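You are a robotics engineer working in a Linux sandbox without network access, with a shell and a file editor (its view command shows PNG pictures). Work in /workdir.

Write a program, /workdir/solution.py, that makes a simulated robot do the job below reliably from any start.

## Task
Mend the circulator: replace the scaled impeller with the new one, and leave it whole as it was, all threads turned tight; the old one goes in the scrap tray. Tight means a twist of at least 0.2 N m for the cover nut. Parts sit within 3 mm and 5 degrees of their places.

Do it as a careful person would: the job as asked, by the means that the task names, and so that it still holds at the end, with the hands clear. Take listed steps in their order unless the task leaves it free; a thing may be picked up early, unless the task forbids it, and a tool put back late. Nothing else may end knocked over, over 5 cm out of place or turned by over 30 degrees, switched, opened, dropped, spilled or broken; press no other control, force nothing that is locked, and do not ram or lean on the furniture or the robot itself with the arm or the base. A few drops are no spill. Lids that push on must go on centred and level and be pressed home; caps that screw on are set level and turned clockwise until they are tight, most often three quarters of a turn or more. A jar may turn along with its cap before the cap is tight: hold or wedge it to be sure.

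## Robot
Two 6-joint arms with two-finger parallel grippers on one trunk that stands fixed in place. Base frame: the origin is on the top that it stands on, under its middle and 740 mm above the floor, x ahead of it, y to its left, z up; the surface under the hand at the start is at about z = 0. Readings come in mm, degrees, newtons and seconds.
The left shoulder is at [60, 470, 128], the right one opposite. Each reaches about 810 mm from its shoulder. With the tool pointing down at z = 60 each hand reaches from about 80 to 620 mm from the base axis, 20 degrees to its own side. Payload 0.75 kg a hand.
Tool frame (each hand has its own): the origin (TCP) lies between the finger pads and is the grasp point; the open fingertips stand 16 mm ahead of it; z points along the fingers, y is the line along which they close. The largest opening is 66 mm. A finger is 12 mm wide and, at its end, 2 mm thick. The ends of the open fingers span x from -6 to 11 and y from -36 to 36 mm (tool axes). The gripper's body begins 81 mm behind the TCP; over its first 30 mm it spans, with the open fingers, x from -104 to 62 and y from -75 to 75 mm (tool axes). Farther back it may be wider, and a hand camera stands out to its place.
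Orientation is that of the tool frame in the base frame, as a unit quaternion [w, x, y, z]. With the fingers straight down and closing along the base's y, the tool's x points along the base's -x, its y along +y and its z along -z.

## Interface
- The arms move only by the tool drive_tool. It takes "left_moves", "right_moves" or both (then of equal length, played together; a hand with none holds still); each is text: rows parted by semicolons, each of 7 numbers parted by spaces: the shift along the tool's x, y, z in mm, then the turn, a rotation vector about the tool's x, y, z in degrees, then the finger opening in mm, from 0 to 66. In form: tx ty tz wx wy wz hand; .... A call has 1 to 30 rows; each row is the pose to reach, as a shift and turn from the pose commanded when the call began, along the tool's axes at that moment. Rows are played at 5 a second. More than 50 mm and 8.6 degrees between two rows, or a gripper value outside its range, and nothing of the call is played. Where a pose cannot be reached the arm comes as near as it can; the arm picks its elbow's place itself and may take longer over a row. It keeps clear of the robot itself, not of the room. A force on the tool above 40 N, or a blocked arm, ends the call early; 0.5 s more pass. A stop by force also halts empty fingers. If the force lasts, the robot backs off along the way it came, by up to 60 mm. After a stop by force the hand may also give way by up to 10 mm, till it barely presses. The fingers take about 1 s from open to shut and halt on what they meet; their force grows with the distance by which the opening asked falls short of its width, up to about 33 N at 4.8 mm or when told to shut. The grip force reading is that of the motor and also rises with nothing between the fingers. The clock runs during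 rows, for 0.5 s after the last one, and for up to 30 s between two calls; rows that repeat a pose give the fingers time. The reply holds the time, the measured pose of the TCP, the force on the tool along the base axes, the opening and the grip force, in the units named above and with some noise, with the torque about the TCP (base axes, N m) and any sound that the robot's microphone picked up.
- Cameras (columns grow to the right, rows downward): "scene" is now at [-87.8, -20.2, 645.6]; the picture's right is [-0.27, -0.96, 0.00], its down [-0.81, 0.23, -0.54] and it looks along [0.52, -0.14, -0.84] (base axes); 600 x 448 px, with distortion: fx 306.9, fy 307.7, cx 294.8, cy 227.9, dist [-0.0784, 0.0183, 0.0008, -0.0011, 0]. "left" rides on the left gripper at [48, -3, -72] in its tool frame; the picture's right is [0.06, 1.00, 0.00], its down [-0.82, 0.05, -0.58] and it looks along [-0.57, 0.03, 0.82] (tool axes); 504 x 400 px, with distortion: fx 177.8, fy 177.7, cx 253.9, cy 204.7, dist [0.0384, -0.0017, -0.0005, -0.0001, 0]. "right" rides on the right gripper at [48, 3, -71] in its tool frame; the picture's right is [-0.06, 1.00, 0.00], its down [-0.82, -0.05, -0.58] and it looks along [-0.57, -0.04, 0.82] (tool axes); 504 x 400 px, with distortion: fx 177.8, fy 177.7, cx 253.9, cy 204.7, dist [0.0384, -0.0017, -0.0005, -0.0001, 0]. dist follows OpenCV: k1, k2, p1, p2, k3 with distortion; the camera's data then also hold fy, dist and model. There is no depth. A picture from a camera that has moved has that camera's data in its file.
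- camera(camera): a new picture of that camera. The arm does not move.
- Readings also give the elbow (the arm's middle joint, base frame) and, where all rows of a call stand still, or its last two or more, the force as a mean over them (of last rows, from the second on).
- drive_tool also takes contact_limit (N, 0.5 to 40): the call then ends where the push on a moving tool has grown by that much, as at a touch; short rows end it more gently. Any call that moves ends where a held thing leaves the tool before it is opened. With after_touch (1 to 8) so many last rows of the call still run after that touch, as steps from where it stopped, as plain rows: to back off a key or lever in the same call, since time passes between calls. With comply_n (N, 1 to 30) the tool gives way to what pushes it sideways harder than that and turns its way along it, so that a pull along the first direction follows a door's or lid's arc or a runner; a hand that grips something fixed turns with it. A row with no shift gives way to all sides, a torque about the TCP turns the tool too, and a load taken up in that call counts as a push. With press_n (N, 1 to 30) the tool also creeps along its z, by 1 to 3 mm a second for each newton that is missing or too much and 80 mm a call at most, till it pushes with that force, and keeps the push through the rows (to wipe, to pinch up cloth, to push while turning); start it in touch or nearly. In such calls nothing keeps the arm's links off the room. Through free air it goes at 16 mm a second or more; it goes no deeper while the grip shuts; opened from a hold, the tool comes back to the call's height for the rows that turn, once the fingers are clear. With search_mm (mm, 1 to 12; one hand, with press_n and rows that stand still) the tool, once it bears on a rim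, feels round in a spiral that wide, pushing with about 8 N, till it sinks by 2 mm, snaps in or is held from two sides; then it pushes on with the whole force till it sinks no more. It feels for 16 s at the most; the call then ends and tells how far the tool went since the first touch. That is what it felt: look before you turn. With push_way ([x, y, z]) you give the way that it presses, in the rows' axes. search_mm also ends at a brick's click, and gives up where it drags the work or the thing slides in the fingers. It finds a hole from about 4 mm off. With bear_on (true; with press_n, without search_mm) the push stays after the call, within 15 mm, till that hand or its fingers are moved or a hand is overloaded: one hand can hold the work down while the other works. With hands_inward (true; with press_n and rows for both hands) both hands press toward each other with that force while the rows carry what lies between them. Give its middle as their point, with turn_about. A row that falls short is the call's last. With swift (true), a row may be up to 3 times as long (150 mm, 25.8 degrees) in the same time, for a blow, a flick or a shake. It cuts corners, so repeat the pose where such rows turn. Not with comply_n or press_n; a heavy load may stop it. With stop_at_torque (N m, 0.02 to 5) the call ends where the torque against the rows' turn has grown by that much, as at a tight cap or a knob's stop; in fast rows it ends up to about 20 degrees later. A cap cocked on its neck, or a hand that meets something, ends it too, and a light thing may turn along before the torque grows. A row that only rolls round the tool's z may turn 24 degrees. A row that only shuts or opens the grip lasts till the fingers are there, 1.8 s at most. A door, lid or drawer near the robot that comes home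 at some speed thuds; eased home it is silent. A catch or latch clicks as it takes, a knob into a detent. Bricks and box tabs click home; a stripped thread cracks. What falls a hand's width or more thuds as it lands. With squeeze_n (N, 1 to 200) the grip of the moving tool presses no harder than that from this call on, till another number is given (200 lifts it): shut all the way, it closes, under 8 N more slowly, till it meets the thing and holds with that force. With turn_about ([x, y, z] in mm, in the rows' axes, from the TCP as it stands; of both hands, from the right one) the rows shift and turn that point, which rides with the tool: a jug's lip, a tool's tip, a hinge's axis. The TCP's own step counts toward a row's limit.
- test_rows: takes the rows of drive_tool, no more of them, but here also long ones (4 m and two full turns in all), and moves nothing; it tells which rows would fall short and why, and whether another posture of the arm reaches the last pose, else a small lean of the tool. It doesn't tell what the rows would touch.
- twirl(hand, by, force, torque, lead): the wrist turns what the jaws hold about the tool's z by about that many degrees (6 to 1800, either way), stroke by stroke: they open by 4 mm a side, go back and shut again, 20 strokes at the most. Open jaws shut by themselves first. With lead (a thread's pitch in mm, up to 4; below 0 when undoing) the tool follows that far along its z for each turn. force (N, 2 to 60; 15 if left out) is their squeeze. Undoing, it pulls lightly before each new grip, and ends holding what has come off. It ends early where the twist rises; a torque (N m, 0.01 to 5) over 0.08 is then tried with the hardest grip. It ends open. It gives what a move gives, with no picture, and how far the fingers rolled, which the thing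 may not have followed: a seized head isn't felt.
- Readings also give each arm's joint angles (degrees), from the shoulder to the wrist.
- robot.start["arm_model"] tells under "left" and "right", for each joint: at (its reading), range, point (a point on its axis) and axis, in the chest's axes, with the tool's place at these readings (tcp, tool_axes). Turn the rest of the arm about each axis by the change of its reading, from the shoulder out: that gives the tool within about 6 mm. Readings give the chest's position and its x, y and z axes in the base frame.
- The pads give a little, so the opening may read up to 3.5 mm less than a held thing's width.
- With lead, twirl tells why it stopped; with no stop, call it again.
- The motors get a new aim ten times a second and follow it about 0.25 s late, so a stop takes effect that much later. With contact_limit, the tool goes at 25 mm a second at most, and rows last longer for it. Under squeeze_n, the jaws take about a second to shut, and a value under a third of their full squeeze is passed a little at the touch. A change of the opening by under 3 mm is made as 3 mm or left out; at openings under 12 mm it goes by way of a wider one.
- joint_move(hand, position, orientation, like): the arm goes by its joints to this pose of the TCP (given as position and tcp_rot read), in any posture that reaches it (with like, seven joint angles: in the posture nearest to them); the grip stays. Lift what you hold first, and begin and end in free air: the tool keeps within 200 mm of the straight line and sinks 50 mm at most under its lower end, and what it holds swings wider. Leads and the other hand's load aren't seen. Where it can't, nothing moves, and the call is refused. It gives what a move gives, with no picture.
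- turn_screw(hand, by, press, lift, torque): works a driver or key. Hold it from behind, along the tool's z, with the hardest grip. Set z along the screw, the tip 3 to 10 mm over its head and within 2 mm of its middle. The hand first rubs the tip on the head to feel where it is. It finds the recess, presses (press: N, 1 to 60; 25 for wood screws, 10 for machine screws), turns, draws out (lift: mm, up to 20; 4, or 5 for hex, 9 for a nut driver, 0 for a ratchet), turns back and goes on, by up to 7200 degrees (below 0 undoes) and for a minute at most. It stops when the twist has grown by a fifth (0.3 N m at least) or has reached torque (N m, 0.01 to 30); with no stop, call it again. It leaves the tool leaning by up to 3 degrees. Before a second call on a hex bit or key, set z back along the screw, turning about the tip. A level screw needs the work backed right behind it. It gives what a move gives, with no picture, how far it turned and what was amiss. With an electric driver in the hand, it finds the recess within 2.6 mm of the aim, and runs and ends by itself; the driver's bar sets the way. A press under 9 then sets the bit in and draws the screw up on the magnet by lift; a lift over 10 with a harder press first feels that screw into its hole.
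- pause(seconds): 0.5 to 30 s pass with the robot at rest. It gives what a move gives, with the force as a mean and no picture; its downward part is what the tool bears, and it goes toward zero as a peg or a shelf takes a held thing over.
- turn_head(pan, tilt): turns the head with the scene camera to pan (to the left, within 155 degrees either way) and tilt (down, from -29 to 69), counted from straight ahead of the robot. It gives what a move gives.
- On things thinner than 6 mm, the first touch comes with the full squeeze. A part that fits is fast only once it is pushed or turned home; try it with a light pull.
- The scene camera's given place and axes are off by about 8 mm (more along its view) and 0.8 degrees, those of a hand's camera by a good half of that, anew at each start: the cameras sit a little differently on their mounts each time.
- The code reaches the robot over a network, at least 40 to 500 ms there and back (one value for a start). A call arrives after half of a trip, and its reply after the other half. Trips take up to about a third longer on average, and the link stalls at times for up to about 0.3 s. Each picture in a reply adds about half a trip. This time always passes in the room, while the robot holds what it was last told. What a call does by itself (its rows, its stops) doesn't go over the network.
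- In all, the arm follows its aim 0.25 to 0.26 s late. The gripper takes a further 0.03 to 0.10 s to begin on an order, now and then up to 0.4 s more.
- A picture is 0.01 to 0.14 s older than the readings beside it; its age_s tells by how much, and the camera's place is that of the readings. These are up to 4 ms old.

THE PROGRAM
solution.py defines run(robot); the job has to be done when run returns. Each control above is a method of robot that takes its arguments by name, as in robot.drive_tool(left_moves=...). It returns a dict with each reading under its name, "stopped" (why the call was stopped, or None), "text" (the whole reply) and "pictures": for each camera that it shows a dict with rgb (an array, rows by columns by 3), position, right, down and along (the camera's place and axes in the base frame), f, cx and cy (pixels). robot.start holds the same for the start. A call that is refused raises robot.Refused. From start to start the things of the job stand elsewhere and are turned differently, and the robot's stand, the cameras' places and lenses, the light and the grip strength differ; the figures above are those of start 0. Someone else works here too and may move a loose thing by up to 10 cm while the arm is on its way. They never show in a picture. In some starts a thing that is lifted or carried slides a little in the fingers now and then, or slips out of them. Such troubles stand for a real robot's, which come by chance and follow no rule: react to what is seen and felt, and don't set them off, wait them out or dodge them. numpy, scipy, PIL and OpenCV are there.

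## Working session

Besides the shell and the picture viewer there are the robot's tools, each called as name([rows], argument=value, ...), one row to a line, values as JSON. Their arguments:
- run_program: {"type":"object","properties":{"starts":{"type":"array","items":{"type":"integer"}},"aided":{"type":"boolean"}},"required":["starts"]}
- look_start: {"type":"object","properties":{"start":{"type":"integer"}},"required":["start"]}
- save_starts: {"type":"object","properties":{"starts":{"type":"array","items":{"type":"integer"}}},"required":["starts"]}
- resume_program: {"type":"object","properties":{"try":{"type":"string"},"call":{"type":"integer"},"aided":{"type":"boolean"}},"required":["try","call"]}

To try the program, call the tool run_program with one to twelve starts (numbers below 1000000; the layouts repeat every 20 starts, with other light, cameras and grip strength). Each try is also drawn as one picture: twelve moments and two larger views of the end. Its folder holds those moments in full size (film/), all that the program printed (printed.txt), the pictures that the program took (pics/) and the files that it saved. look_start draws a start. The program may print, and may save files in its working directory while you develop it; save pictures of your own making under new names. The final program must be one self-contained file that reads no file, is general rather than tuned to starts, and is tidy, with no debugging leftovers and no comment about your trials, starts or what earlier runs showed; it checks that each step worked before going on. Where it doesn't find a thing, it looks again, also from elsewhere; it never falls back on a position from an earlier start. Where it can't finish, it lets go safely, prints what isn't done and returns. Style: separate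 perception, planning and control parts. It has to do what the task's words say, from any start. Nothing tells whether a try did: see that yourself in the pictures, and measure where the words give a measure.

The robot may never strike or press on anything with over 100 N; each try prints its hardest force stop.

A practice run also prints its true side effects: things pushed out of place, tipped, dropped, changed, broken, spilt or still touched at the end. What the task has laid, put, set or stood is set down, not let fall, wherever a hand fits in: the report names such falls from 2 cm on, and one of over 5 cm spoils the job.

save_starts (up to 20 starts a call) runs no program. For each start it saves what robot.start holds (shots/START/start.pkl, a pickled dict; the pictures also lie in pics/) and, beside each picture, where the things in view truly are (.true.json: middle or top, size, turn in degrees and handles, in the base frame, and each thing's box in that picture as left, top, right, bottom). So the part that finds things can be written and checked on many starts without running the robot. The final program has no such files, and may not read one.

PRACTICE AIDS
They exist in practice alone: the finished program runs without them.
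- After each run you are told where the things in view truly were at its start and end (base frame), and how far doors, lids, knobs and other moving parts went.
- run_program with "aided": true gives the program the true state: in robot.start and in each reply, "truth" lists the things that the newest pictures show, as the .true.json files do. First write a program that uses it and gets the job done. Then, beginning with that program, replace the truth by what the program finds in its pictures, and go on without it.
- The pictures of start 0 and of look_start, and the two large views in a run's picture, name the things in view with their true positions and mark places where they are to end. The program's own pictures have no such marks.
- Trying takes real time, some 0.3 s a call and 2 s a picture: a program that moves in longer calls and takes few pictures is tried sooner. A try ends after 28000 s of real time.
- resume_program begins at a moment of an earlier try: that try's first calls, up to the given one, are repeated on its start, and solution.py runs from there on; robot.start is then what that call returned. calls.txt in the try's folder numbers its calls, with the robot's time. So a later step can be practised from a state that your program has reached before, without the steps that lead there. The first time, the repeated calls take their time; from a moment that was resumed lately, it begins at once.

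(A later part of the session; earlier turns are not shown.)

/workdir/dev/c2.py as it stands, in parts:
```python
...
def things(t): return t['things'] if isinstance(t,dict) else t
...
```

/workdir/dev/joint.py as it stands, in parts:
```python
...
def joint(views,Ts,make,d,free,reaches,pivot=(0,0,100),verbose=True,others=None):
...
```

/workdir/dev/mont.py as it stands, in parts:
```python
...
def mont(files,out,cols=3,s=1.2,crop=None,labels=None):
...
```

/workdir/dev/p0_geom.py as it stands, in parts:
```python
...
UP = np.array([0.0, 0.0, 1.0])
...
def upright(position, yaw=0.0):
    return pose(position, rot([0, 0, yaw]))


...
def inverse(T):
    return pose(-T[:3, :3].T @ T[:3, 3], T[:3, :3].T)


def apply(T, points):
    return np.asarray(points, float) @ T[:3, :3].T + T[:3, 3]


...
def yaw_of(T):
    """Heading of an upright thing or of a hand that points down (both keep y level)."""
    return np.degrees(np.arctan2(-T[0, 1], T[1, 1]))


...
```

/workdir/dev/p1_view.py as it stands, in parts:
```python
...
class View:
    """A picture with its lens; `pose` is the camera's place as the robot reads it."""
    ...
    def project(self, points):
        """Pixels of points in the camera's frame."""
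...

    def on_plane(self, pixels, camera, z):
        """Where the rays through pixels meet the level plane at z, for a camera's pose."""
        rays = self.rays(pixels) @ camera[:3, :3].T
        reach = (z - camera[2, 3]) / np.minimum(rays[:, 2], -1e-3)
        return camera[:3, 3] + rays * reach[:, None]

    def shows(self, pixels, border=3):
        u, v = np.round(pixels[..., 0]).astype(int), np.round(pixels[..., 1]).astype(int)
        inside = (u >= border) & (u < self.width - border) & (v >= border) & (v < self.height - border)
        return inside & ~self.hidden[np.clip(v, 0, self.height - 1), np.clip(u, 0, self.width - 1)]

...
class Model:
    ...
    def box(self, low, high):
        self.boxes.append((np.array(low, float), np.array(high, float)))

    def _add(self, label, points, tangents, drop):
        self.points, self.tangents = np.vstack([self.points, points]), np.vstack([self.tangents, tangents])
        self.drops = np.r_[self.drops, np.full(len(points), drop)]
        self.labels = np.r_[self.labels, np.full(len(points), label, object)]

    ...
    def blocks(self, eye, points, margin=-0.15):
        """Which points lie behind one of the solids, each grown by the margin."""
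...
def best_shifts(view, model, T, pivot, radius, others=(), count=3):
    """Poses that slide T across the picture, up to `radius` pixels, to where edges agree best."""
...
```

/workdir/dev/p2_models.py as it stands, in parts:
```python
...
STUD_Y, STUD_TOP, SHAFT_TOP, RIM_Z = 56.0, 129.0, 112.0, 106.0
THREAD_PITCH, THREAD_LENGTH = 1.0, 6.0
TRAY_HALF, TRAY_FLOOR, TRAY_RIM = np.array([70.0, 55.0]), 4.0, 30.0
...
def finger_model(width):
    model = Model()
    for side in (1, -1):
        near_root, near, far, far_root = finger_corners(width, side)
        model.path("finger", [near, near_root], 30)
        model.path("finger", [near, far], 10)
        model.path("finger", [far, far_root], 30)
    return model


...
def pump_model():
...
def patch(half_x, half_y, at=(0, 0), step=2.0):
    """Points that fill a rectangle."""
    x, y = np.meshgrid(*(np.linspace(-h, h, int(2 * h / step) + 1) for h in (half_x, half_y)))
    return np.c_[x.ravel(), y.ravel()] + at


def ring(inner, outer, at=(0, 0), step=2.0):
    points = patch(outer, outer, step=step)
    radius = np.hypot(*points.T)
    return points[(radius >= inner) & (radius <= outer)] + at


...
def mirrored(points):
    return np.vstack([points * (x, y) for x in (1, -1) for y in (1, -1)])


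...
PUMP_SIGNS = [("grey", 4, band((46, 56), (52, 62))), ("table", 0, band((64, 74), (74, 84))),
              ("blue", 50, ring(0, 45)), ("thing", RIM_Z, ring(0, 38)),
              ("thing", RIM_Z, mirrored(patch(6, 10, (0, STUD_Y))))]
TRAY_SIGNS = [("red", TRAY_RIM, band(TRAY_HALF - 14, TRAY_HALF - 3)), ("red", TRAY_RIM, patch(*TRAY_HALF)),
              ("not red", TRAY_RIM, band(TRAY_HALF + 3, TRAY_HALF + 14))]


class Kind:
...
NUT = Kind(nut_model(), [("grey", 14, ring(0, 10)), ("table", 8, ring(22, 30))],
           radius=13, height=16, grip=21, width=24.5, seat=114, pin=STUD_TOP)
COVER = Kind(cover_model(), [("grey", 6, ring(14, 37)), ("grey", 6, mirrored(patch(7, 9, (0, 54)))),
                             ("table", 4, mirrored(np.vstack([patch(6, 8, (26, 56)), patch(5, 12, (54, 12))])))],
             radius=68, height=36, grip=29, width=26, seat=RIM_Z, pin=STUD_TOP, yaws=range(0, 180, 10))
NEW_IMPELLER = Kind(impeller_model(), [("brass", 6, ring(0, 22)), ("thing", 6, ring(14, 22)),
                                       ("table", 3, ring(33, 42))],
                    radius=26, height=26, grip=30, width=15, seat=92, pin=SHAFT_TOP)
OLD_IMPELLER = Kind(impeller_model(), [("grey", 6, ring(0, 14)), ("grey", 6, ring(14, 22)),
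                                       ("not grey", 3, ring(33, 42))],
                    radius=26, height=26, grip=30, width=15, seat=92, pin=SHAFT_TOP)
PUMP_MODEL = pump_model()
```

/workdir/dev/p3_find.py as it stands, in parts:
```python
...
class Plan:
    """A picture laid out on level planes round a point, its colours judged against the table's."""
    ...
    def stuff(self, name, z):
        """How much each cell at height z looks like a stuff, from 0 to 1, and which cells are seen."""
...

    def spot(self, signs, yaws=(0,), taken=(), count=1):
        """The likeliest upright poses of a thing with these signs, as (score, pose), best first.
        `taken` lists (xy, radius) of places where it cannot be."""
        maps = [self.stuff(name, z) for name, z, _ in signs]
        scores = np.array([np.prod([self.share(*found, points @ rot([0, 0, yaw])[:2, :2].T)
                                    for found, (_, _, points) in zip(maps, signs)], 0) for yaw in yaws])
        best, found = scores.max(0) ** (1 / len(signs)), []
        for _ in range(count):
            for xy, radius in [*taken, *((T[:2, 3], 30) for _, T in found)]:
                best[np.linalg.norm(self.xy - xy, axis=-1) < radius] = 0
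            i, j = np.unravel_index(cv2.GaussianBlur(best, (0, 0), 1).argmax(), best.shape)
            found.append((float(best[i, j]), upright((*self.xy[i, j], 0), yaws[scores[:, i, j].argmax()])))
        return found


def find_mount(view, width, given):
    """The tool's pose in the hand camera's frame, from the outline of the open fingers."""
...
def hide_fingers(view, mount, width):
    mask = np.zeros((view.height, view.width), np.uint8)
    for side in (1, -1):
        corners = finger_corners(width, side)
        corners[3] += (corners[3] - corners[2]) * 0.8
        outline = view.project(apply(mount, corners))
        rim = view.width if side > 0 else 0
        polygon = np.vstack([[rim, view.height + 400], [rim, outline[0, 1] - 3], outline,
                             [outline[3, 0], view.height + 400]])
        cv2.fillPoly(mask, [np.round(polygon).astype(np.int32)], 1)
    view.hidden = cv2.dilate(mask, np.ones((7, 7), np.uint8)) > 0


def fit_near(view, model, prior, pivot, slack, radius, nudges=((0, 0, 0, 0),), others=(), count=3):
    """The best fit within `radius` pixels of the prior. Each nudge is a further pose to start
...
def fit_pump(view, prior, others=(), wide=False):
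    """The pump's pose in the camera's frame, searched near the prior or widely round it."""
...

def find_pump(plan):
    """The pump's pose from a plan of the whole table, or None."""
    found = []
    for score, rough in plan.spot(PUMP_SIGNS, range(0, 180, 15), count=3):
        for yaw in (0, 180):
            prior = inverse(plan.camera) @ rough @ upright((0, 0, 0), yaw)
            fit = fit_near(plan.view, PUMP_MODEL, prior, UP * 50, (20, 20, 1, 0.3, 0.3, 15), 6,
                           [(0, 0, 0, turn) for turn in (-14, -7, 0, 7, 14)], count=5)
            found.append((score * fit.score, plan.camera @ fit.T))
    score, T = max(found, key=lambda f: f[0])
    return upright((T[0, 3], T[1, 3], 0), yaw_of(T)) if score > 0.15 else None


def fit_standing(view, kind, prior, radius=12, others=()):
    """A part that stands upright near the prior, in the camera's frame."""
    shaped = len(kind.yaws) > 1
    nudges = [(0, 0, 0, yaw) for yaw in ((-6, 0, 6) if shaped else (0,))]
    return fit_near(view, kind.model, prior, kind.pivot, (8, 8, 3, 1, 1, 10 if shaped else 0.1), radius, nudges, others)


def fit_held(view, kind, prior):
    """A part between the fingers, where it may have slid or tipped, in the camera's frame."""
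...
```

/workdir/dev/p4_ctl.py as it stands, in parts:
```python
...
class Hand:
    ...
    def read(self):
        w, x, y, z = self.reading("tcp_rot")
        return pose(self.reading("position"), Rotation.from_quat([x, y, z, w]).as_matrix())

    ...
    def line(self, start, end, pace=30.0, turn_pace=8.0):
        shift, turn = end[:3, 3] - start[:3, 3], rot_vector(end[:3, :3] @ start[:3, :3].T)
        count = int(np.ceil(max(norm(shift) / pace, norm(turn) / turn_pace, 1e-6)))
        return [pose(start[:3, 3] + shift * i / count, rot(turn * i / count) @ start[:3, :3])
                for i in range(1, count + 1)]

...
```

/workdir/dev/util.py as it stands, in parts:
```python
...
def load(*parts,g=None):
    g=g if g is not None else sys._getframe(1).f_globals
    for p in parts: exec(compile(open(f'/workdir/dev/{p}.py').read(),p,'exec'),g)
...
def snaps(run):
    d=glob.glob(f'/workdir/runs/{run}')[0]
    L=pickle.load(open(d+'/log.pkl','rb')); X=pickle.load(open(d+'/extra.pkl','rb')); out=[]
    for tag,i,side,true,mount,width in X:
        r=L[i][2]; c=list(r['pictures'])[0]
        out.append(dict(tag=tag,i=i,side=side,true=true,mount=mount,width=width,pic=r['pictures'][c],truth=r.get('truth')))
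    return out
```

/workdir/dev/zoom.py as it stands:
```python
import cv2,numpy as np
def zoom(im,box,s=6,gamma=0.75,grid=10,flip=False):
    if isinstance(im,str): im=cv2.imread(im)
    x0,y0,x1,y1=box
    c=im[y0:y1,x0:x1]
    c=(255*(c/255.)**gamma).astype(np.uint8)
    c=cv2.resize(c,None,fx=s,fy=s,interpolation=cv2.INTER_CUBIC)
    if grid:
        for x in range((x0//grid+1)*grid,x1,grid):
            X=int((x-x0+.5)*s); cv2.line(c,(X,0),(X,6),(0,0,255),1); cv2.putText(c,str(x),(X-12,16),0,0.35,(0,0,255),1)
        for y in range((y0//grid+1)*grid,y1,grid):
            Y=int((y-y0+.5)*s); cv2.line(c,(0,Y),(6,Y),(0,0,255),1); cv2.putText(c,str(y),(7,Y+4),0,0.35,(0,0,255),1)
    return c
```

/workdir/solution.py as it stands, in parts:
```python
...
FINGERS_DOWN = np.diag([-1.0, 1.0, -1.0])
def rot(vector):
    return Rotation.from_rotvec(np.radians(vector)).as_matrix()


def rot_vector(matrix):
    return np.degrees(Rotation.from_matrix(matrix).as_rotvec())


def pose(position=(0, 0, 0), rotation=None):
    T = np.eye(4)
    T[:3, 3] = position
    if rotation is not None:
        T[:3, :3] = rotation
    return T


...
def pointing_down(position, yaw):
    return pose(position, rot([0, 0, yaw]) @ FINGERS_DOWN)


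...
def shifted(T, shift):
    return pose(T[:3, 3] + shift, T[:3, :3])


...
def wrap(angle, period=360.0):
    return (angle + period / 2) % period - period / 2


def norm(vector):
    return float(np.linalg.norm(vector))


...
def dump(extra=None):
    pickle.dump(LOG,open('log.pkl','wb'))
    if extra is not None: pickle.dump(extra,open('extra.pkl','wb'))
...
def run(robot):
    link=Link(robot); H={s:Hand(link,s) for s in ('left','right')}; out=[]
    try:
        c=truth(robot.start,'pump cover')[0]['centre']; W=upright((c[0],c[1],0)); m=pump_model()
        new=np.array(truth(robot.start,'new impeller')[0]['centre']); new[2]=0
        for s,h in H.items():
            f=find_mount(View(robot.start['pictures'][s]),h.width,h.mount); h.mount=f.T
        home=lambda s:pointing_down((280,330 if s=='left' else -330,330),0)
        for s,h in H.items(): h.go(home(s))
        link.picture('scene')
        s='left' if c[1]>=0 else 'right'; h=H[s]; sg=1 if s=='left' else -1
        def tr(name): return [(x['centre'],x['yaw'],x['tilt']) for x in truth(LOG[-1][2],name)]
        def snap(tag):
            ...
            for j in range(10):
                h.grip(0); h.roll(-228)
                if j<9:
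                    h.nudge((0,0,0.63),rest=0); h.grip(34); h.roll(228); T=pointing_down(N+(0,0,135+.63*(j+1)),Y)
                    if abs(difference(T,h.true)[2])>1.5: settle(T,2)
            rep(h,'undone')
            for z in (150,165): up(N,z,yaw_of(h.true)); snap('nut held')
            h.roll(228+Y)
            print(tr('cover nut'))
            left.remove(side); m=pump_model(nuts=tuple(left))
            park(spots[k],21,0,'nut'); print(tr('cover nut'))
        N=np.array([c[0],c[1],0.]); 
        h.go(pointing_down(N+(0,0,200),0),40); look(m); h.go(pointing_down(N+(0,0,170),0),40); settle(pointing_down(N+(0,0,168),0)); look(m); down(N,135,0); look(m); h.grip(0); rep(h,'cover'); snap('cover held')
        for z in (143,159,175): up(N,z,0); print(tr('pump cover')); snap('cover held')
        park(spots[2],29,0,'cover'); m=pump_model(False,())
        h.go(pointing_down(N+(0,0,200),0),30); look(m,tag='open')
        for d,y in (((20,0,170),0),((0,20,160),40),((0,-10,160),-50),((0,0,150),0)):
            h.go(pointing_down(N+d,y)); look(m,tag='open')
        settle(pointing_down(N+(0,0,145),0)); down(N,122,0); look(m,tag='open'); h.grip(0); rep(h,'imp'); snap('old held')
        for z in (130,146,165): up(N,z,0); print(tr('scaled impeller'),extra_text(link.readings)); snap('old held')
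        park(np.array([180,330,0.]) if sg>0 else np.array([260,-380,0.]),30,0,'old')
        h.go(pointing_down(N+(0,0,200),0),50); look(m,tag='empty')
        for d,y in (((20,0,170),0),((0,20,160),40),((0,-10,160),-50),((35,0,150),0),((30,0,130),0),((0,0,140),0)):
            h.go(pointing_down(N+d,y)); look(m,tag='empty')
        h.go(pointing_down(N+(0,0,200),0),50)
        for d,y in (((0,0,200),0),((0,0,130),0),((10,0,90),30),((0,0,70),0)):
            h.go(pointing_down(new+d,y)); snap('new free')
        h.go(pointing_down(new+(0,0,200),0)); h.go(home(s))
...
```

View /workdir/tmp/a.png

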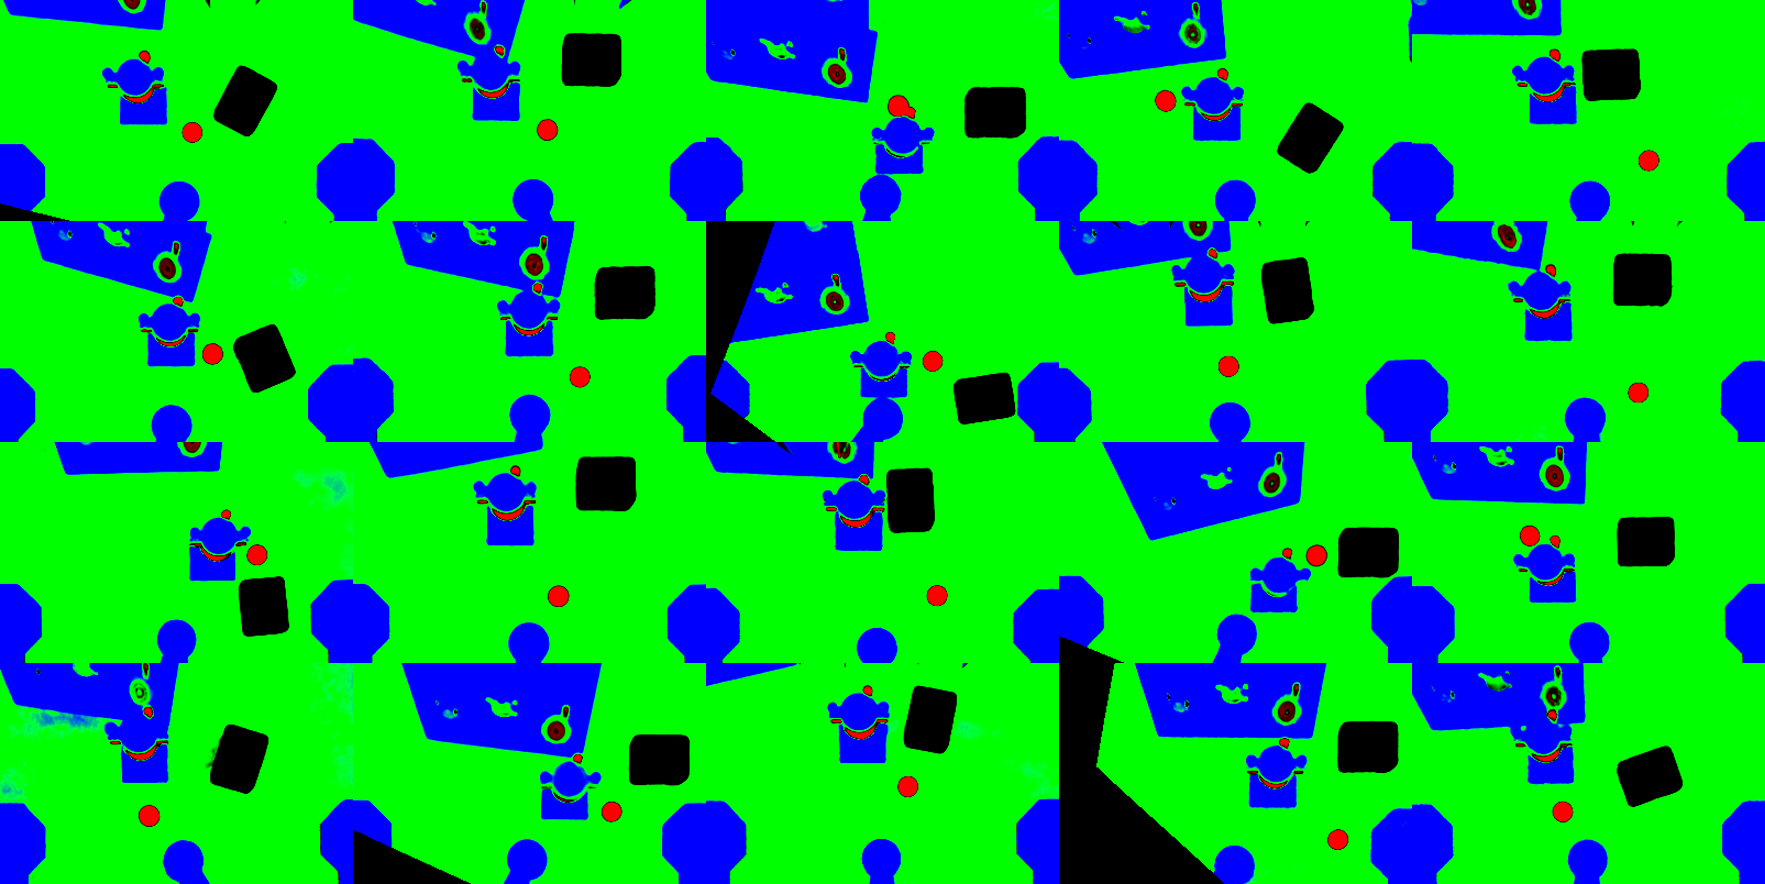

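```bash
cd /workdir/dev; python3 - <<'EOF'
s=open('p1_view.py').read()
s=s.replace('''    def _add(self, label, points, tangents, drop):''','''    def include(self, other, at):
        """Adds another model's edges and round solids, shifted to a point."""
        x, y, z = at
        self._add(other.labels, other.points + at, other.tangents, other.drops)
        self.cylinders += [(a + x, b + y, radius, z0 + z, z1 + z) for a, b, radius, z0, z1 in other.cylinders]

    def _add(self, label, points, tangents, drop):''')
open('p1_view.py','w').write(s)
s=open('p2_models.py').read()
s=s.replace('''PUMP_MODEL = pump_model()
''','''BARE_PUMP, WHOLE_PUMP = pump_model(), pump_model()
WHOLE_PUMP.include(COVER.model, (0, 0, COVER.seat))
WHOLE_PUMP.include(NUT.model, (0, STUD_Y, NUT.seat))
WHOLE_PUMP.include(NUT.model, (0, -STUD_Y, NUT.seat))
''')
open('p2_models.py','w').write(s)
s=open('p3_find.py').read()
a=s.index('def find_pump'); b=s.index('def fit_standing')
s=s[:a]+'''def find_pump(plan):
    """The pose of the assembled pump from a plan of the whole table, or None."""
    found = []
    for score, rough in plan.spot(PUMP_SIGNS, range(0, 180, 30), count=2):
        seeds = [inverse(plan.camera) @ upright(rough[:3, 3], yaw) for yaw in range(0, 360, 9)]
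        shifts = [s for T in seeds for s in best_shifts(plan.view, WHOLE_PUMP, T, UP * 60, 22, count=1)]
        for _, T in sorted(shifts, key=lambda s: -s[0])[:8]:
            T = plan.camera @ T
            prior = inverse(plan.camera) @ upright(apply(T, UP * 60) * (1, 1, 0), yaw_of(T))
            fit = fit_near(plan.view, WHOLE_PUMP, prior, UP * 60, (20, 20, 3, 0.5, 0.5, 10), 6)
            found.append((score * fit.score, plan.camera @ fit.T))
    score, T = max(found, key=lambda f: f[0], default=(0, None))
    print(np.array(sorted([(f[0],yaw_of(f[1])) for f in found])[::-1][:6]).T.round(2).tolist()) #DBG
    return upright(apply(T, UP * 60) * (1, 1, 0), yaw_of(T)) if score > 0.15 else None


'''+s[b:]
s=s.replace('PUMP_MODEL','BARE_PUMP')
open('p3_find.py','w').write(s)
EOF
python3 c2.py
```

```text
[[0.5, 0.5, 0.5, 0.5, 0.5, 0.5], [0.05, -179.93, -179.96, -179.96, 0.05, 0.06]]
0 pump 0.65 0.55 [-26. -13.] 90 -> [-1.46 -8.38] 0.0 | new 1.00 0.54 [-7. -9.] -66 | scr 0.96 0.73 [-8. -8.] -2 3.6
[[0.47, 0.47, 0.47, 0.47, 0.47, 0.47], [179.56, 179.54, -0.44, 179.55, -0.45, -0.46]]
1 pump 0.65 0.57 [-11. -13.] 90 -> [ 5.11 -9.75] 179.6 | new 1.00 0.43 [  2. -10.] -85 | scr 0.97 0.71 [ -3. -12.] 0 3.5
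[[0.42, 0.42, 0.42, 0.42, 0.42, 0.42], [-179.84, -179.82, -179.84, 0.16, 0.17, 0.15]]
2 pump 0.56 0.55 [7. 5.] 105 -> [10.7   4.65] -179.8 | new 0.91 0.63 [16.  6.] 39 | scr 0.99 0.73 [9. 6.] 0 3.4
[[0.45, 0.45, 0.45, 0.45, 0.45, 0.45], [-0.22, -0.21, -0.2, 179.76, 179.77, 179.78]]
3 pump 0.62 0.57 [-6.  1.] 165 -> [1.22 0.51] -0.2 | new 1.00 0.53 [2. 1.] 5 | scr 0.97 0.73 [-5.  2.] 2 3.5
[[0.51, 0.51, 0.51, 0.51, 0.51, 0.51], [-179.79, -179.83, 0.2, 0.18, 0.18, -179.83]]
4 pump 0.66 0.58 [-23.  -7.] 90 -> [-1.13 -2.78] -179.8 | new 1.00 0.53 [-4. -3.] -26 | scr 0.97 0.71 [-10.  -4.] -2 3.3
[[0.44, 0.44, 0.44, 0.44, 0.43, 0.43], [-179.46, 0.56, 0.52, 0.55, -179.47, -179.48]]
5 pump 0.60 0.53 [-36.  15.] 90 -> [-9.69 14.56] -179.5 | new 1.00 0.56 [-12.  13.] -88 | scr 0.98 0.71 [-13.  17.] -2 3.5
[[0.47, 0.47, 0.47, 0.47, 0.46, 0.46], [0.45, 0.46, 0.43, -179.58, -179.54, -179.54]]
6 pump 0.62 0.53 [-3.  0.] 90 -> [16.69  0.69] 0.5 | new 1.00 0.67 [15.  1.] -58 | scr 0.97 0.71 [17.  1.] 0 3.3
[[0.48, 0.48, 0.47, 0.47, 0.47, 0.47], [-0.25, -0.23, -0.23, 179.76, 179.76, 179.78]]
7 pump 0.59 0.58 [-41.  -6.] 90 -> [ 6.76 -3.46] -0.2 | new 1.00 0.55 [0. 0.] -27 | scr 0.98 0.72 [0. 3.] 1 3.3
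[[0.5, 0.5, 0.5, 0.5, 0.49, 0.46], [1.52, 1.5, -178.5, -178.51, 1.39, 1.5]]
8 pump 0.67 0.62 [-4. 22.] -0 -> [-1.69 23.11] 1.5 | new 1.00 0.55 [-3. 18.] -29 | scr 0.97 0.74 [-5. 24.] 3 3.1
[[0.47, 0.47, 0.47, 0.47, 0.46, 0.46], [-0.14, 179.87, -0.15, 179.88, -0.14, 179.87]]
9 pump 0.65 0.58 [-11.   8.] 90 -> [10.17  9.07] -0.1 | new 1.00 0.57 [ 5. 10.] -11 | scr 0.97 0.72 [0. 9.] 0 3.4
[[0.47, 0.47, 0.47, 0.47, 0.47, 0.47], [0.78, -179.22, 0.77, -179.23, -179.24, 0.78]]
10 pump 0.64 0.56 [-21.   7.] 90 -> [9.02 1.45] 0.8 | new 1.00 0.56 [3. 5.] -73 | scr 0.96 0.72 [6. 5.] 5 3.5
[[0.46, 0.46, 0.46, 0.46, 0.46, 0.46], [180.0, 179.99, -0.0, 179.97, -0.01, -0.04]]
11 pump 0.66 0.62 [-13.   1.] 90 -> [1.31 1.93] 180.0 | new 1.00 0.47 [-2.  1.] -29 | scr 0.97 0.71 [-5.  2.] 0 3.8
[[0.51, 0.51, 0.51, 0.51, 0.51, 0.51], [-0.19, 179.85, -0.16, -0.17, 179.81, 179.84]]
12 pump 0.66 0.60 [-31.  13.] 90 -> [-11.87  13.86] -0.2 | new 1.00 0.46 [-17.  15.] -53 | scr 0.96 0.75 [-20.  14.] -3 3.8
[[0.44, 0.44, 0.44, 0.44, 0.43, 0.43], [179.89, 179.89, 179.9, -0.11, -0.09, -0.11]]
13 pump 0.60 0.53 [19. -5.] -0 -> [21.7  -5.39] 179.9 | new 1.00 0.47 [20. -2.] -2 | scr 0.99 0.73 [15.  2.] 0 3.9
[[0.44, 0.44, 0.44, 0.43, 0.43, 0.43], [0.34, -179.66, -179.67, -179.68, 0.33, 0.32]]
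14 pump 0.60 0.55 [-7. -7.] 75 -> [ 0.57 -1.09] 0.3 | new 0.97 0.71 [-5. -4.] 19 | scr 0.98 0.72 [ 262. -150.] -90 3.7
[[0.52, 0.52, 0.52, 0.51, 0.51, 0.51], [-179.25, -179.3, -179.26, 0.77, 0.76, 0.74]]
15 pump 0.67 0.61 [ -8. -16.] 90 -> [  7.76 -12.63] -179.2 | new 1.00 0.43 [  5. -14.] -15 | scr 0.96 0.73 [  4. -13.] -2 3.9
[[0.4, 0.4, 0.4, 0.4, 0.4, 0.4], [-0.37, -0.43, 179.57, -0.4, 179.63, 179.6]]
16 pump 0.57 0.53 [5. 4.] -0 -> [9.53 3.11] -0.4 | new 1.00 0.63 [6. 8.] 55 | scr 0.98 0.72 [ 1. 11.] 0 3.6
[[0.52, 0.52, 0.52, 0.52, 0.52, 0.52], [0.21, 0.2, 0.22, -179.77, -179.78, -179.79]]
17 pump 0.70 0.63 [8. 4.] -0 -> [13.97  4.51] 0.2 | new 1.00 0.48 [8. 5.] 38 | scr 0.95 0.74 [2. 8.] 1 3.7
[[0.45, 0.45, 0.45, 0.44, 0.44, 0.44], [-0.31, -0.31, -0.32, 179.69, 179.69, 179.67]]
18 pump 0.62 0.56 [-15.  -2.] 15 -> [-6.12 -1.74] -0.3 | new 1.00 0.56 [-12.   3.] -76 | scr 0.98 0.72 [-16.   2.] 0 3.8
[[0.44, 0.44, 0.44, 0.44, 0.44, 0.44], [0.5, -179.56, 0.41, -179.49, -179.49, 0.48]]
19 pump 0.64 0.56 [-11.  -1.] 90 -> [8.03 4.15] 0.5 | new 1.00 0.42 [5. 1.] 18 | scr 0.99 0.72 [2. 8.] 1 3.6
```

```bash
cd /workdir/dev; cat > g1.py <<'EOF'
from util import *
load('p0_geom','p1_view','p2_models','p3_find')
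S=[s for s in snaps('008_start0') if s['tag']=='shape']
w=15
B=[(-6,10,w,w+4,-17,0),(-15,16,w,w+18,0,25),(-22,22,w,w+24,25,81),(-28,28,-75,75,81,112),(-104,-55,-23,23,81,130),(40,62,-9,9,68,90)]
ims=[]
for s in S:
    v=View(s['pic']); T=inverse(v.pose)@s['true']
    f=fit_near(v,finger_model(30),T,np.array([0,0,16.]),(10,10,10,.5,.5,.5),8)
    print(f.score,f.T[:3,3]-T[:3,3])
    c=v.project(apply(T,(0,0,-50))).astype(int); box=(c[0]-75,c[1]-60,c[0]+75,c[1]+50); k=6
    im=zoom(v.rgb[:,:,::-1].copy(),box,k,0.6,0)
    for x0,x1,y0,y1,z0,z1 in B:
        for sg in (1,-1):
            P=np.array([[x,y*sg,-z] for x in(x0,x1) for y in(y0,y1) for z in(z0,z1)]); p=((v.project(apply(T,P))-box[:2]+.5)*k).astype(int)
            for i in range(8):
                for b in (1,2,4):
                    if not i&b: cv2.line(im,tuple(p[i].tolist()),tuple(p[i|b].tolist()),(0,255,0) if not(i&1 or b==1) else (0,160,255),1)
    ims.append(im)
mont(ims,'/workdir/tmp/a.png',2,1)
for n in (0,3,7,13):
    st=pickle.load(open(f'/workdir/shots/{n}/start.pkl','rb')); m=st['arm_model']['left']; print(st['chest position'],m['point'][:2],m['range'],st['arm_model']['right']['point'][:2], st['pictures']['scene']['position'])
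EOF
python3 g1.py
```

```text
0.7655172413793103 [ 8.34 -2.45 -3.2 ]
0.6344827586206897 [ 9.3  -0.73 -0.93]
0.5448275862068965 [  9.83 -11.55   0.28]
0.896551724137931 [ 9.02 -0.79 -1.22]
[-0.0, 0.1, 128.0] [[60.0, 470.0, -48.0], [60.0, 470.0, 0.0]] [[-175.0, 175.0], [-104.0, 70.0], [0.0, 0.0], [2.0, 178.0], [-175.0, 175.0], [-105.0, 126.0], [-175.0, 175.0]] [[60.0, -470.0, -48.0], [60.0, -470.0, 0.0]] [-87.8 -20.2 645.6]
[0.1, 0.0, 128.1] [[60.0, 470.0, -48.0], [60.0, 470.0, 0.0]] [[-175.0, 175.0], [-104.0, 70.0], [0.0, 0.0], [2.0, 178.0], [-175.0, 175.0], [-105.0, 126.0], [-175.0, 175.0]] [[60.0, -470.0, -48.0], [60.0, -470.0, 0.0]] [-90.    2.5 640.8]
[0.1, -0.2, 128.0] [[60.0, 470.0, -48.0], [60.0, 470.0, 0.0]] [[-175.0, 175.0], [-104.0, 70.0], [0.0, 0.0], [2.0, 178.0], [-175.0, 175.0], [-105.0, 126.0], [-175.0, 175.0]] [[60.0, -470.0, -48.0], [60.0, -470.0, 0.0]] [-113.4  -37.4  632.4]
[0.0, 0.1, 128.1] [[60.0, 470.0, -48.0], [60.0, 470.0, 0.0]] [[-175.0, 175.0], [-104.0, 70.0], [0.0, 0.0], [2.0, 178.0], [-175.0, 175.0], [-105.0, 126.0], [-175.0, 175.0]] [[60.0, -470.0, -48.0], [60.0, -470.0, 0.0]] [-94.3 -29.7 642.6]
```

View /workdir/tmp/a.png

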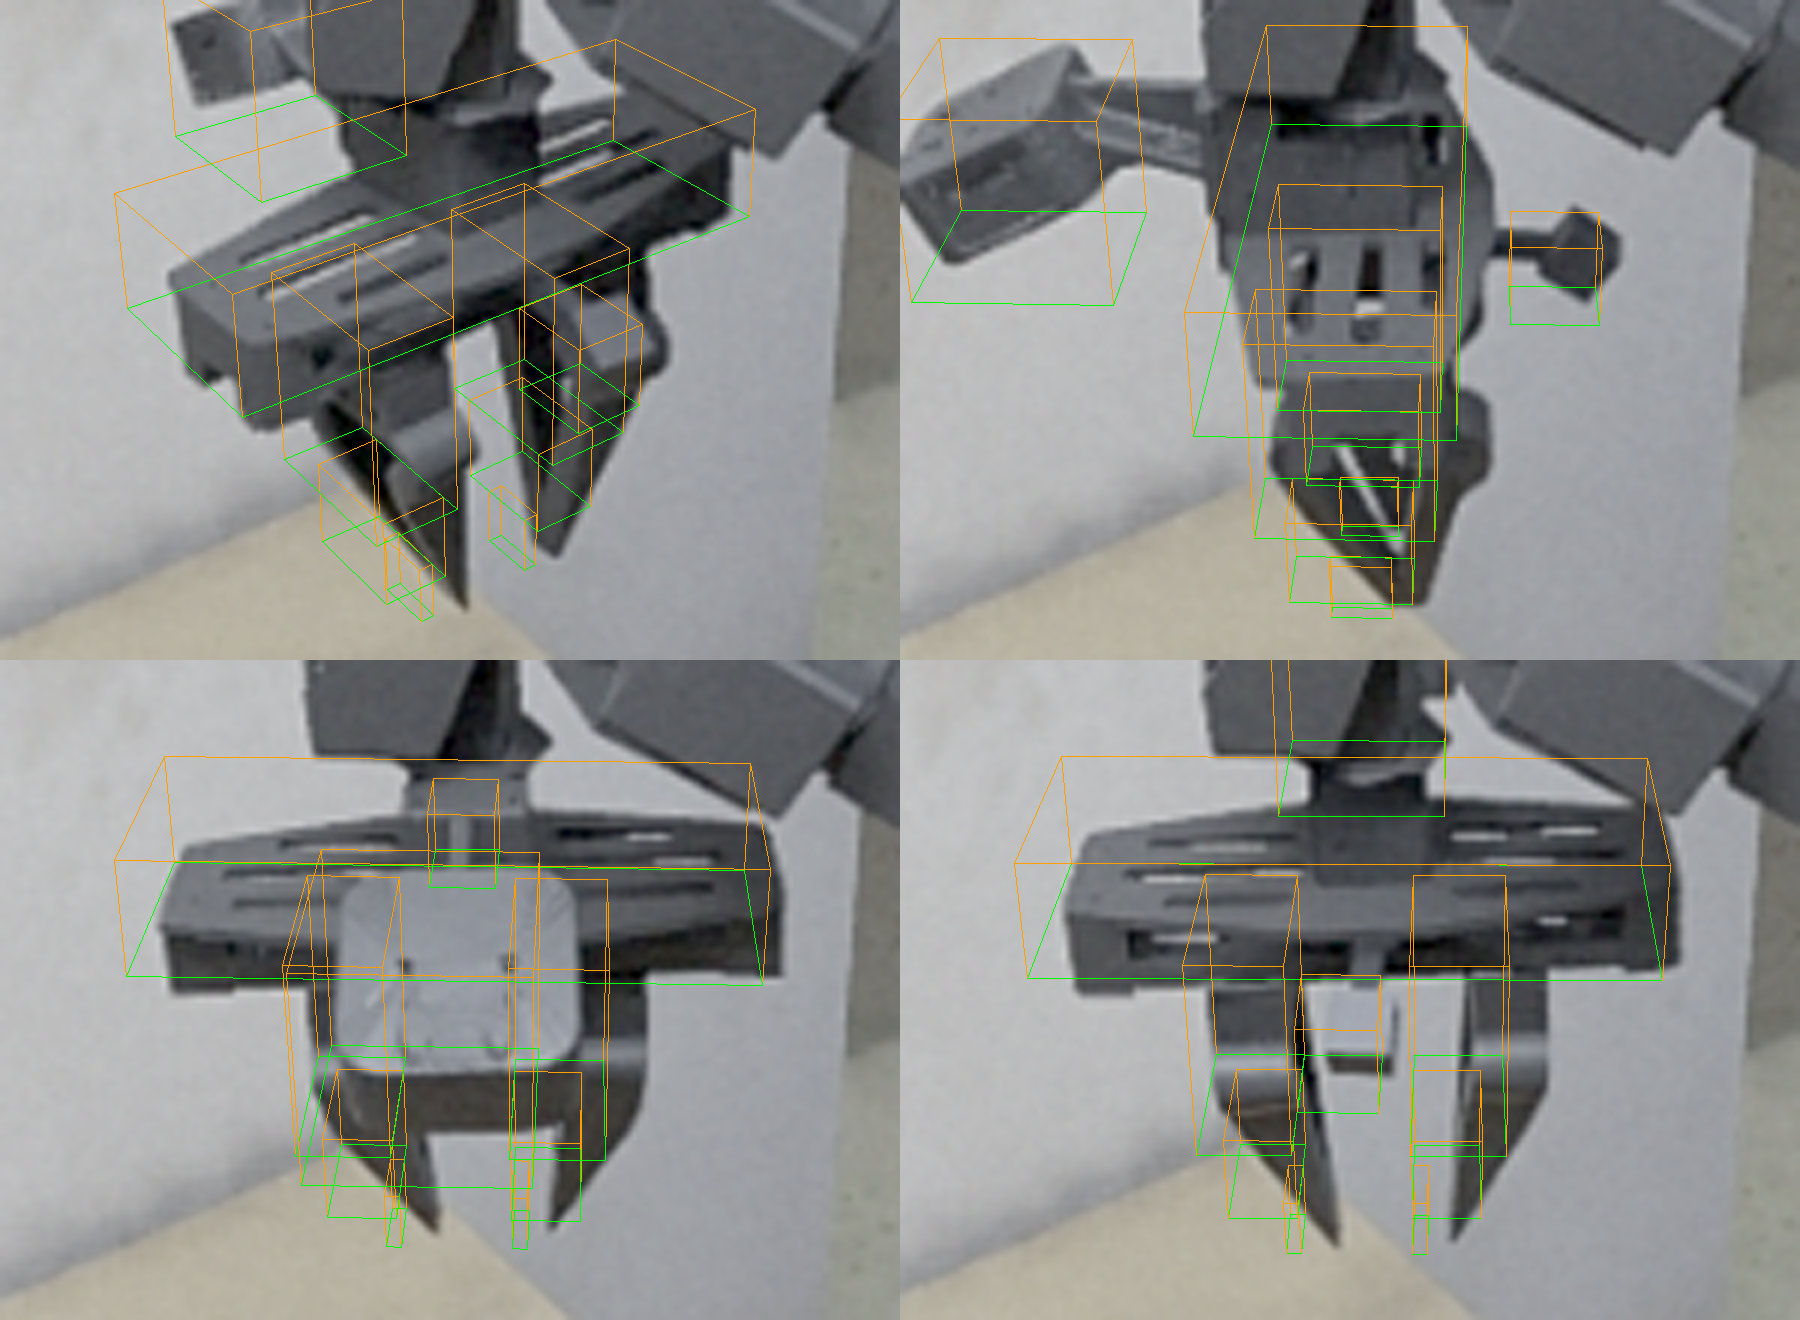

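```bash
cd /workdir/dev; python3 - <<'EOF'
s=open('p3_find.py').read()
import re
s=re.sub(r".*#DBG\n","",s)
s=s.replace('''        seeds = [inverse(plan.camera) @ upright(rough[:3, 3], yaw) for yaw in range(0, 360, 9)]''','''        seeds = [inverse(plan.camera) @ upright(rough[:3, 3], yaw) for yaw in range(0, 180, 9)]''')
s=s.replace('''    return upright(apply(T, UP * 60) * (1, 1, 0), yaw_of(T)) if score > 0.15 else None
''','''    if score < 0.25:
        return None
    both_ways = [upright(apply(T, UP * 60) * (1, 1, 0), yaw_of(T) + yaw) for yaw in (0, 180)]
    return max(both_ways, key=lambda T: plan.rate(OUTLET_SIGN, T))
''')
s=s.replace('''    def spot(self, signs''','''    def rate(self, sign, T):
        """How well one sign holds for a thing at the pose T."""
        name, z, points = sign
        values, seen = self.stuff(name, round(z + T[2, 3]))
        cells = np.round((points @ T[:2, :2].T + T[:2, 3] - self.xy[0, 0]) / self.CELL).astype(int)
        at = tuple(np.clip(cells, 0, np.array(seen.shape) - 1).T)
        return float((values * seen)[at].sum() / (seen[at].sum() + 1))

    def spot(self, signs''')
s=s.replace('''        cv2.fillPoly(mask, [np.round(polygon).astype(np.int32)], 1)
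    view.hidden = cv2.dilate(mask, np.ones((7, 7), np.uint8)) > 0
''','''        view.hide(polygon)


def hide_part(view, kind, T):
    rims = np.vstack([np.c_[ring(r - 1.5, r + 0.5), np.full(len(ring(r - 1.5, r + 0.5)), z)]
                      for _, _, r, *ends in kind.model.cylinders for z in ends])
    view.hide(cv2.convexHull(view.project(apply(T, rims)).astype(np.float32))[:, 0])
''').replace('''    mask = np.zeros((view.height, view.width), np.uint8)
    for side''','''    for side''')
s=s.replace('''def hide_part(view, kind, T):
    rims = np.vstack([np.c_[ring(r - 1.5, r + 0.5), np.full(len(ring(r - 1.5, r + 0.5)), z)]
                      for _, _, r, *ends in kind.model.cylinders for z in ends])
    view.hide(cv2.convexHull(view.project(apply(T, rims)).astype(np.float32))[:, 0])
''','''def hide_part(view, kind, T):
    view.hide(cv2.convexHull(view.project(apply(T, kind.model.points)).astype(np.float32))[:, 0])
''')
open('p3_find.py','w').write(s)
s=open('p1_view.py').read()
s=s.replace('''    def shows(self''','''    def hide(self, polygon):
        mask = cv2.fillPoly(np.zeros(self.hidden.shape, np.uint8), [np.round(polygon).astype(np.int32)], 1)
        self.hidden |= cv2.dilate(mask, np.ones((7, 7), np.uint8)) > 0

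    def shows(self''')
a=s.index('    def on_plane'); b=s.index('    def hide(')
s=s[:a]+s[b:]
open('p1_view.py','w').write(s)
s=open('p2_models.py').read()
s=s.replace('''TRAY_SIGNS =''','''OUTLET_SIGN = ("brass", 95, patch(10, 8, (64, -20)))
TRAY_SIGNS =''')
s=s.replace('''("not red", TRAY_RIM, band(TRAY_HALF + 3, TRAY_HALF + 14))]
''','''("not red", TRAY_RIM, band(TRAY_HALF + 3, TRAY_HALF + 14))]
TRAY_YAWS = range(0, 180, 10)
''')
open('p2_models.py','w').write(s)
EOF
cat > p4_plan.py <<'EOF'
# ======================================================================================
# Planning: what each arm reaches, what stands in the way, where to go and to put things.
# Obstacles are columns: rows of x, y and the height of the top.
# ======================================================================================

class Reach:
    """Where an arm can hold its tool straight down, and at which headings."""

    EASY, FULL, WRIST, NEAREST, ROLL = 592.0, 602.0, 213.0, 170.0, 165.0

    def __init__(self, shoulder):
        self.shoulder = shoulder

    def distance(self, xy):
        return norm(xy[:2] - self.shoulder[:2])

    def radius(self, z):
        return np.sqrt(self.EASY ** 2 - (z + self.WRIST - self.shoulder[2]) ** 2)

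    def has(self, xy, z):
        return self.NEAREST < self.distance(xy) < self.radius(z)

    def ceiling(self, xy):
        return np.sqrt(max(self.FULL ** 2 - self.distance(xy) ** 2, 0)) + self.shoulder[2] - self.WRIST

    def nearest(self, xy, z):
        distance = self.distance(xy)
        scale = np.clip(distance, self.NEAREST + 40, self.radius(z)) / distance
        return self.shoulder[:2] + (xy[:2] - self.shoulder[:2]) * scale

    def heading(self, xy):
        return np.degrees(np.arctan2(xy[1] - self.shoulder[1], xy[0] - self.shoulder[0]))

    def yaws(self, xy, step=5):
        return self.heading(xy) + np.arange(-self.ROLL, self.ROLL + 1, step)

    def unwrapped(self, xy, yaw):
        return self.heading(xy) + wrap(yaw - self.heading(xy))


def hand_boxes(opening, kind=None):
    """The hand from below: rows of least x, greatest x, half y and the underside's height over the TCP."""
    half = opening / 2
    boxes = [(-8, 12, half + 10, -17), (-16, 17, half + 19, 2), (-23, 28, half + 25, 22),
             (-31, 31, 76, 80), (-104, -30, 23, 86), (30, 62, 10, 70)]
    return np.array(boxes + ([(-kind.radius, kind.radius, kind.radius, -kind.grip)] if kind else []), float)


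def columns(points, top, T=np.eye(4)):
    return np.c_[points @ T[:2, :2].T + T[:2, 3], np.full(len(points), top + T[2, 3])]


POST = np.vstack([columns(ring(20, 26, step=4), 900), columns(ring(0, 55, step=5), 20)])
PUMP_COLUMNS = np.vstack([
    columns(patch(56, 66, step=6), 8), columns(ring(0, 42, step=4), RIM_Z), columns(patch(11, 67, step=4), RIM_Z),
    columns(patch(12, 22, (-34, 0), 4), 55), columns(patch(30, 12, (50, -20), 4), RIM_Z),
    columns(mirrored(ring(0, 3, (0, STUD_Y), 3)), STUD_TOP), columns(ring(0, 3, step=3), SHAFT_TOP)])
TRAY_COLUMNS = columns(band(TRAY_HALF - 6, TRAY_HALF, 5), TRAY_RIM)


def gaps(obstacles, xy, yaw, boxes):
    """The level distance from each box to each obstacle near it, and the TCP height at which they touch."""
    obstacles = obstacles[np.abs(obstacles[:, :2] - xy[:2]).max(1) < 170]
    ahead, aside = ((obstacles[:, :2] - xy[:2]) @ rot([0, 0, yaw])[:2, :2]).T
    least, greatest, half, underside = boxes.T[:, :, None]
    along = np.maximum(np.maximum(least + ahead, -ahead - greatest), 0)
    return np.hypot(along, np.maximum(np.abs(aside) - half, 0)), obstacles[:, 2] - underside


def clearance(obstacles, xy, z, yaw, boxes):
    gap, touch = gaps(obstacles, xy, yaw, boxes)
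    return np.hypot(gap, np.maximum(z - touch, 0)).min(initial=99)


def best_yaw(obstacles, reach, xy, z, boxes, yaws=None):
    """The heading that leaves the hand most room, facing ahead where it is all the same."""
    yaws = reach.yaws(xy) if yaws is None else yaws
    return max(yaws, key=lambda yaw: min(clearance(obstacles, xy, z, yaw, boxes), 35) - 0.01 * abs(yaw))


def free_sweep(obstacles, reach, xy, z, boxes, widest=290):
    """The least and greatest heading of a long stroke that a hand can turn through."""
    yaws = reach.yaws(xy)
    room = np.array([clearance(obstacles, xy, z, yaw, boxes) for yaw in yaws])
    for margin in (30, 22, 15, 8, -1):
        ends = np.flatnonzero(np.diff(np.r_[0, room > margin, 0])).reshape(-1, 2) - (0, 1)
        low, high = max(yaws[ends], key=lambda run: run[1] - run[0], default=(0, 0))
        if high - low >= 120:
            excess = max(high - low - widest, 0) / 2
            return low + excess, high - excess


def plan_route(obstacles, reach, start, end, boxes):
    """Waypoints (x, y, z, yaw) from start to end that pass over or round the obstacles, no higher than needed."""
    share = np.linspace(0, 1, int(max(norm(end[:2] - start[:2]) / 10, abs(end[3] - start[3]) / 5)) + 3)[:, None]
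    routes = []
    for margin in (20, 12, 4):
        for bulge in (0, 70, 140):
            for turning in (share, np.minimum(2 * share, 1), np.maximum(2 * share - 1, 0)):
                way = start + np.c_[share, share, share, turning] * (end - start)
                way[:, 0] += bulge * np.sin(np.pi * share[:, 0])
                floor = np.array([touch[gap < margin].max(initial=-99) + margin
                                  for gap, touch in (gaps(obstacles, p, p[3], boxes) for p in way)])
                floor = np.max([floor, np.roll(floor, 1).clip(None, np.r_[-99, floor[:-1]]),
                                np.r_[floor[1:], -99], way[:, 2]], 0)
                way[:, 2] = np.minimum(np.maximum.accumulate(floor), np.maximum.accumulate(floor[::-1])[::-1])
                ceiling = np.array([reach.ceiling(p) for p in way])
                beyond = max((way[:, 2] - ceiling).max(), 0) + max(reach.NEAREST - min(map(reach.distance, way)), 0)
                routes.append((20 * beyond + way[:, 2].max() + 0.5 * bulge - 10 * margin, beyond, way))
        _, beyond, way = min(routes, key=lambda route: route[0])
        if beyond == 0:
            break
    if beyond > 15:
        raise Trouble("no free way for the arm")
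    return np.vstack([start, way, end])


class Part:
    """A loose part. `place` is its pose, last seen; `where` is "pump", "table", "hand" or "tray"."""

    def __init__(self, name, kind, where, seat_y=0.0):
        self.name, self.kind, self.where, self.seat_y, self.place = name, kind, where, seat_y, None

    def seat(self, pump):
        return pump @ pose((0, self.seat_y, self.kind.seat))

    def columns(self):
        if self.kind is not COVER:
            return columns(ring(0, self.kind.radius, step=4), self.kind.height, self.place)
        return np.vstack([columns(ring(0, 42, step=6), 8, self.place), columns(patch(11, 67, step=5), 8, self.place),
                          columns(ring(0, 14, step=4), COVER.height, self.place)])


class Bench:
    """Where the things are, and which of the table is bare."""

    def __init__(self):
        self.nuts = [Part("cover nut", NUT, "pump", side * STUD_Y) for side in (1, -1)]
        self.cover = Part("cover", COVER, "pump")
        self.old = Part("scaled impeller", OLD_IMPELLER, "pump")
        self.new = Part("new impeller", NEW_IMPELLER, "table")
        self.parts = [*self.nuts, self.cover, self.old, self.new]
        self.pump = self.tray = None
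        self.fixed, self.spots, self.room = POST, np.zeros((0, 2)), np.zeros(0)

    def set_pump(self, pump):
        self.pump = pump
        for part in self.parts:
            if part.where == "pump":
                part.place = part.seat(pump)

    def map_table(self, plan):
        """Whatever is neither table nor a known thing is taken to rise steeply from its outline."""
        table, seen = plan.stuff("table", 0)
        cells = np.c_[plan.xy.reshape(-1, 2), np.zeros(table.size)]
        back = inverse(self.pump)
        local = apply(back, cells)
        pump = WHOLE_PUMP.blocks(apply(back, plan.camera[:3, 3]), local, margin=14)
        pump |= (np.abs(local[:, :2]) < (68, 78)).all(1)
        loose = np.zeros(table.size, bool)
        if self.tray is not None:
            loose |= (np.abs(apply(inverse(self.tray), cells)[:, :2]) < TRAY_HALF + 30).all(1)
        if self.new.place is not None:
            loose |= np.linalg.norm(cells - self.new.place[:3, 3], axis=1) < 45
        foreign = (table < 0.25) & seen & ~(pump | loose).reshape(table.shape)
        foreign = cv2.morphologyEx(foreign.astype(np.uint8), cv2.MORPH_OPEN, np.ones((4, 4), np.uint8))
        tops = np.minimum(20 + 3 * plan.CELL * cv2.distanceTransform(foreign, cv2.DIST_L2, 3), 280)
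        tops[np.linalg.norm(plan.xy, axis=-1) < 70] = 20
        self.fixed = np.vstack([POST, np.dstack([plan.xy, tops])[::3, ::3][foreign[::3, ::3] > 0]])
        bare = seen & (foreign == 0) & ~pump.reshape(table.shape)
        room = plan.CELL * cv2.distanceTransform(np.pad(bare, 1).astype(np.uint8), cv2.DIST_L2, 3)[1:-1, 1:-1]
        self.spots, self.room = plan.xy[::5, ::5].reshape(-1, 2), room[::5, ::5].ravel()

    def obstacles(self, but=None, pump=True):
        """All that the hands keep clear of, but for one part, and if asked but for the pump."""
        found = [self.fixed]
        if pump:
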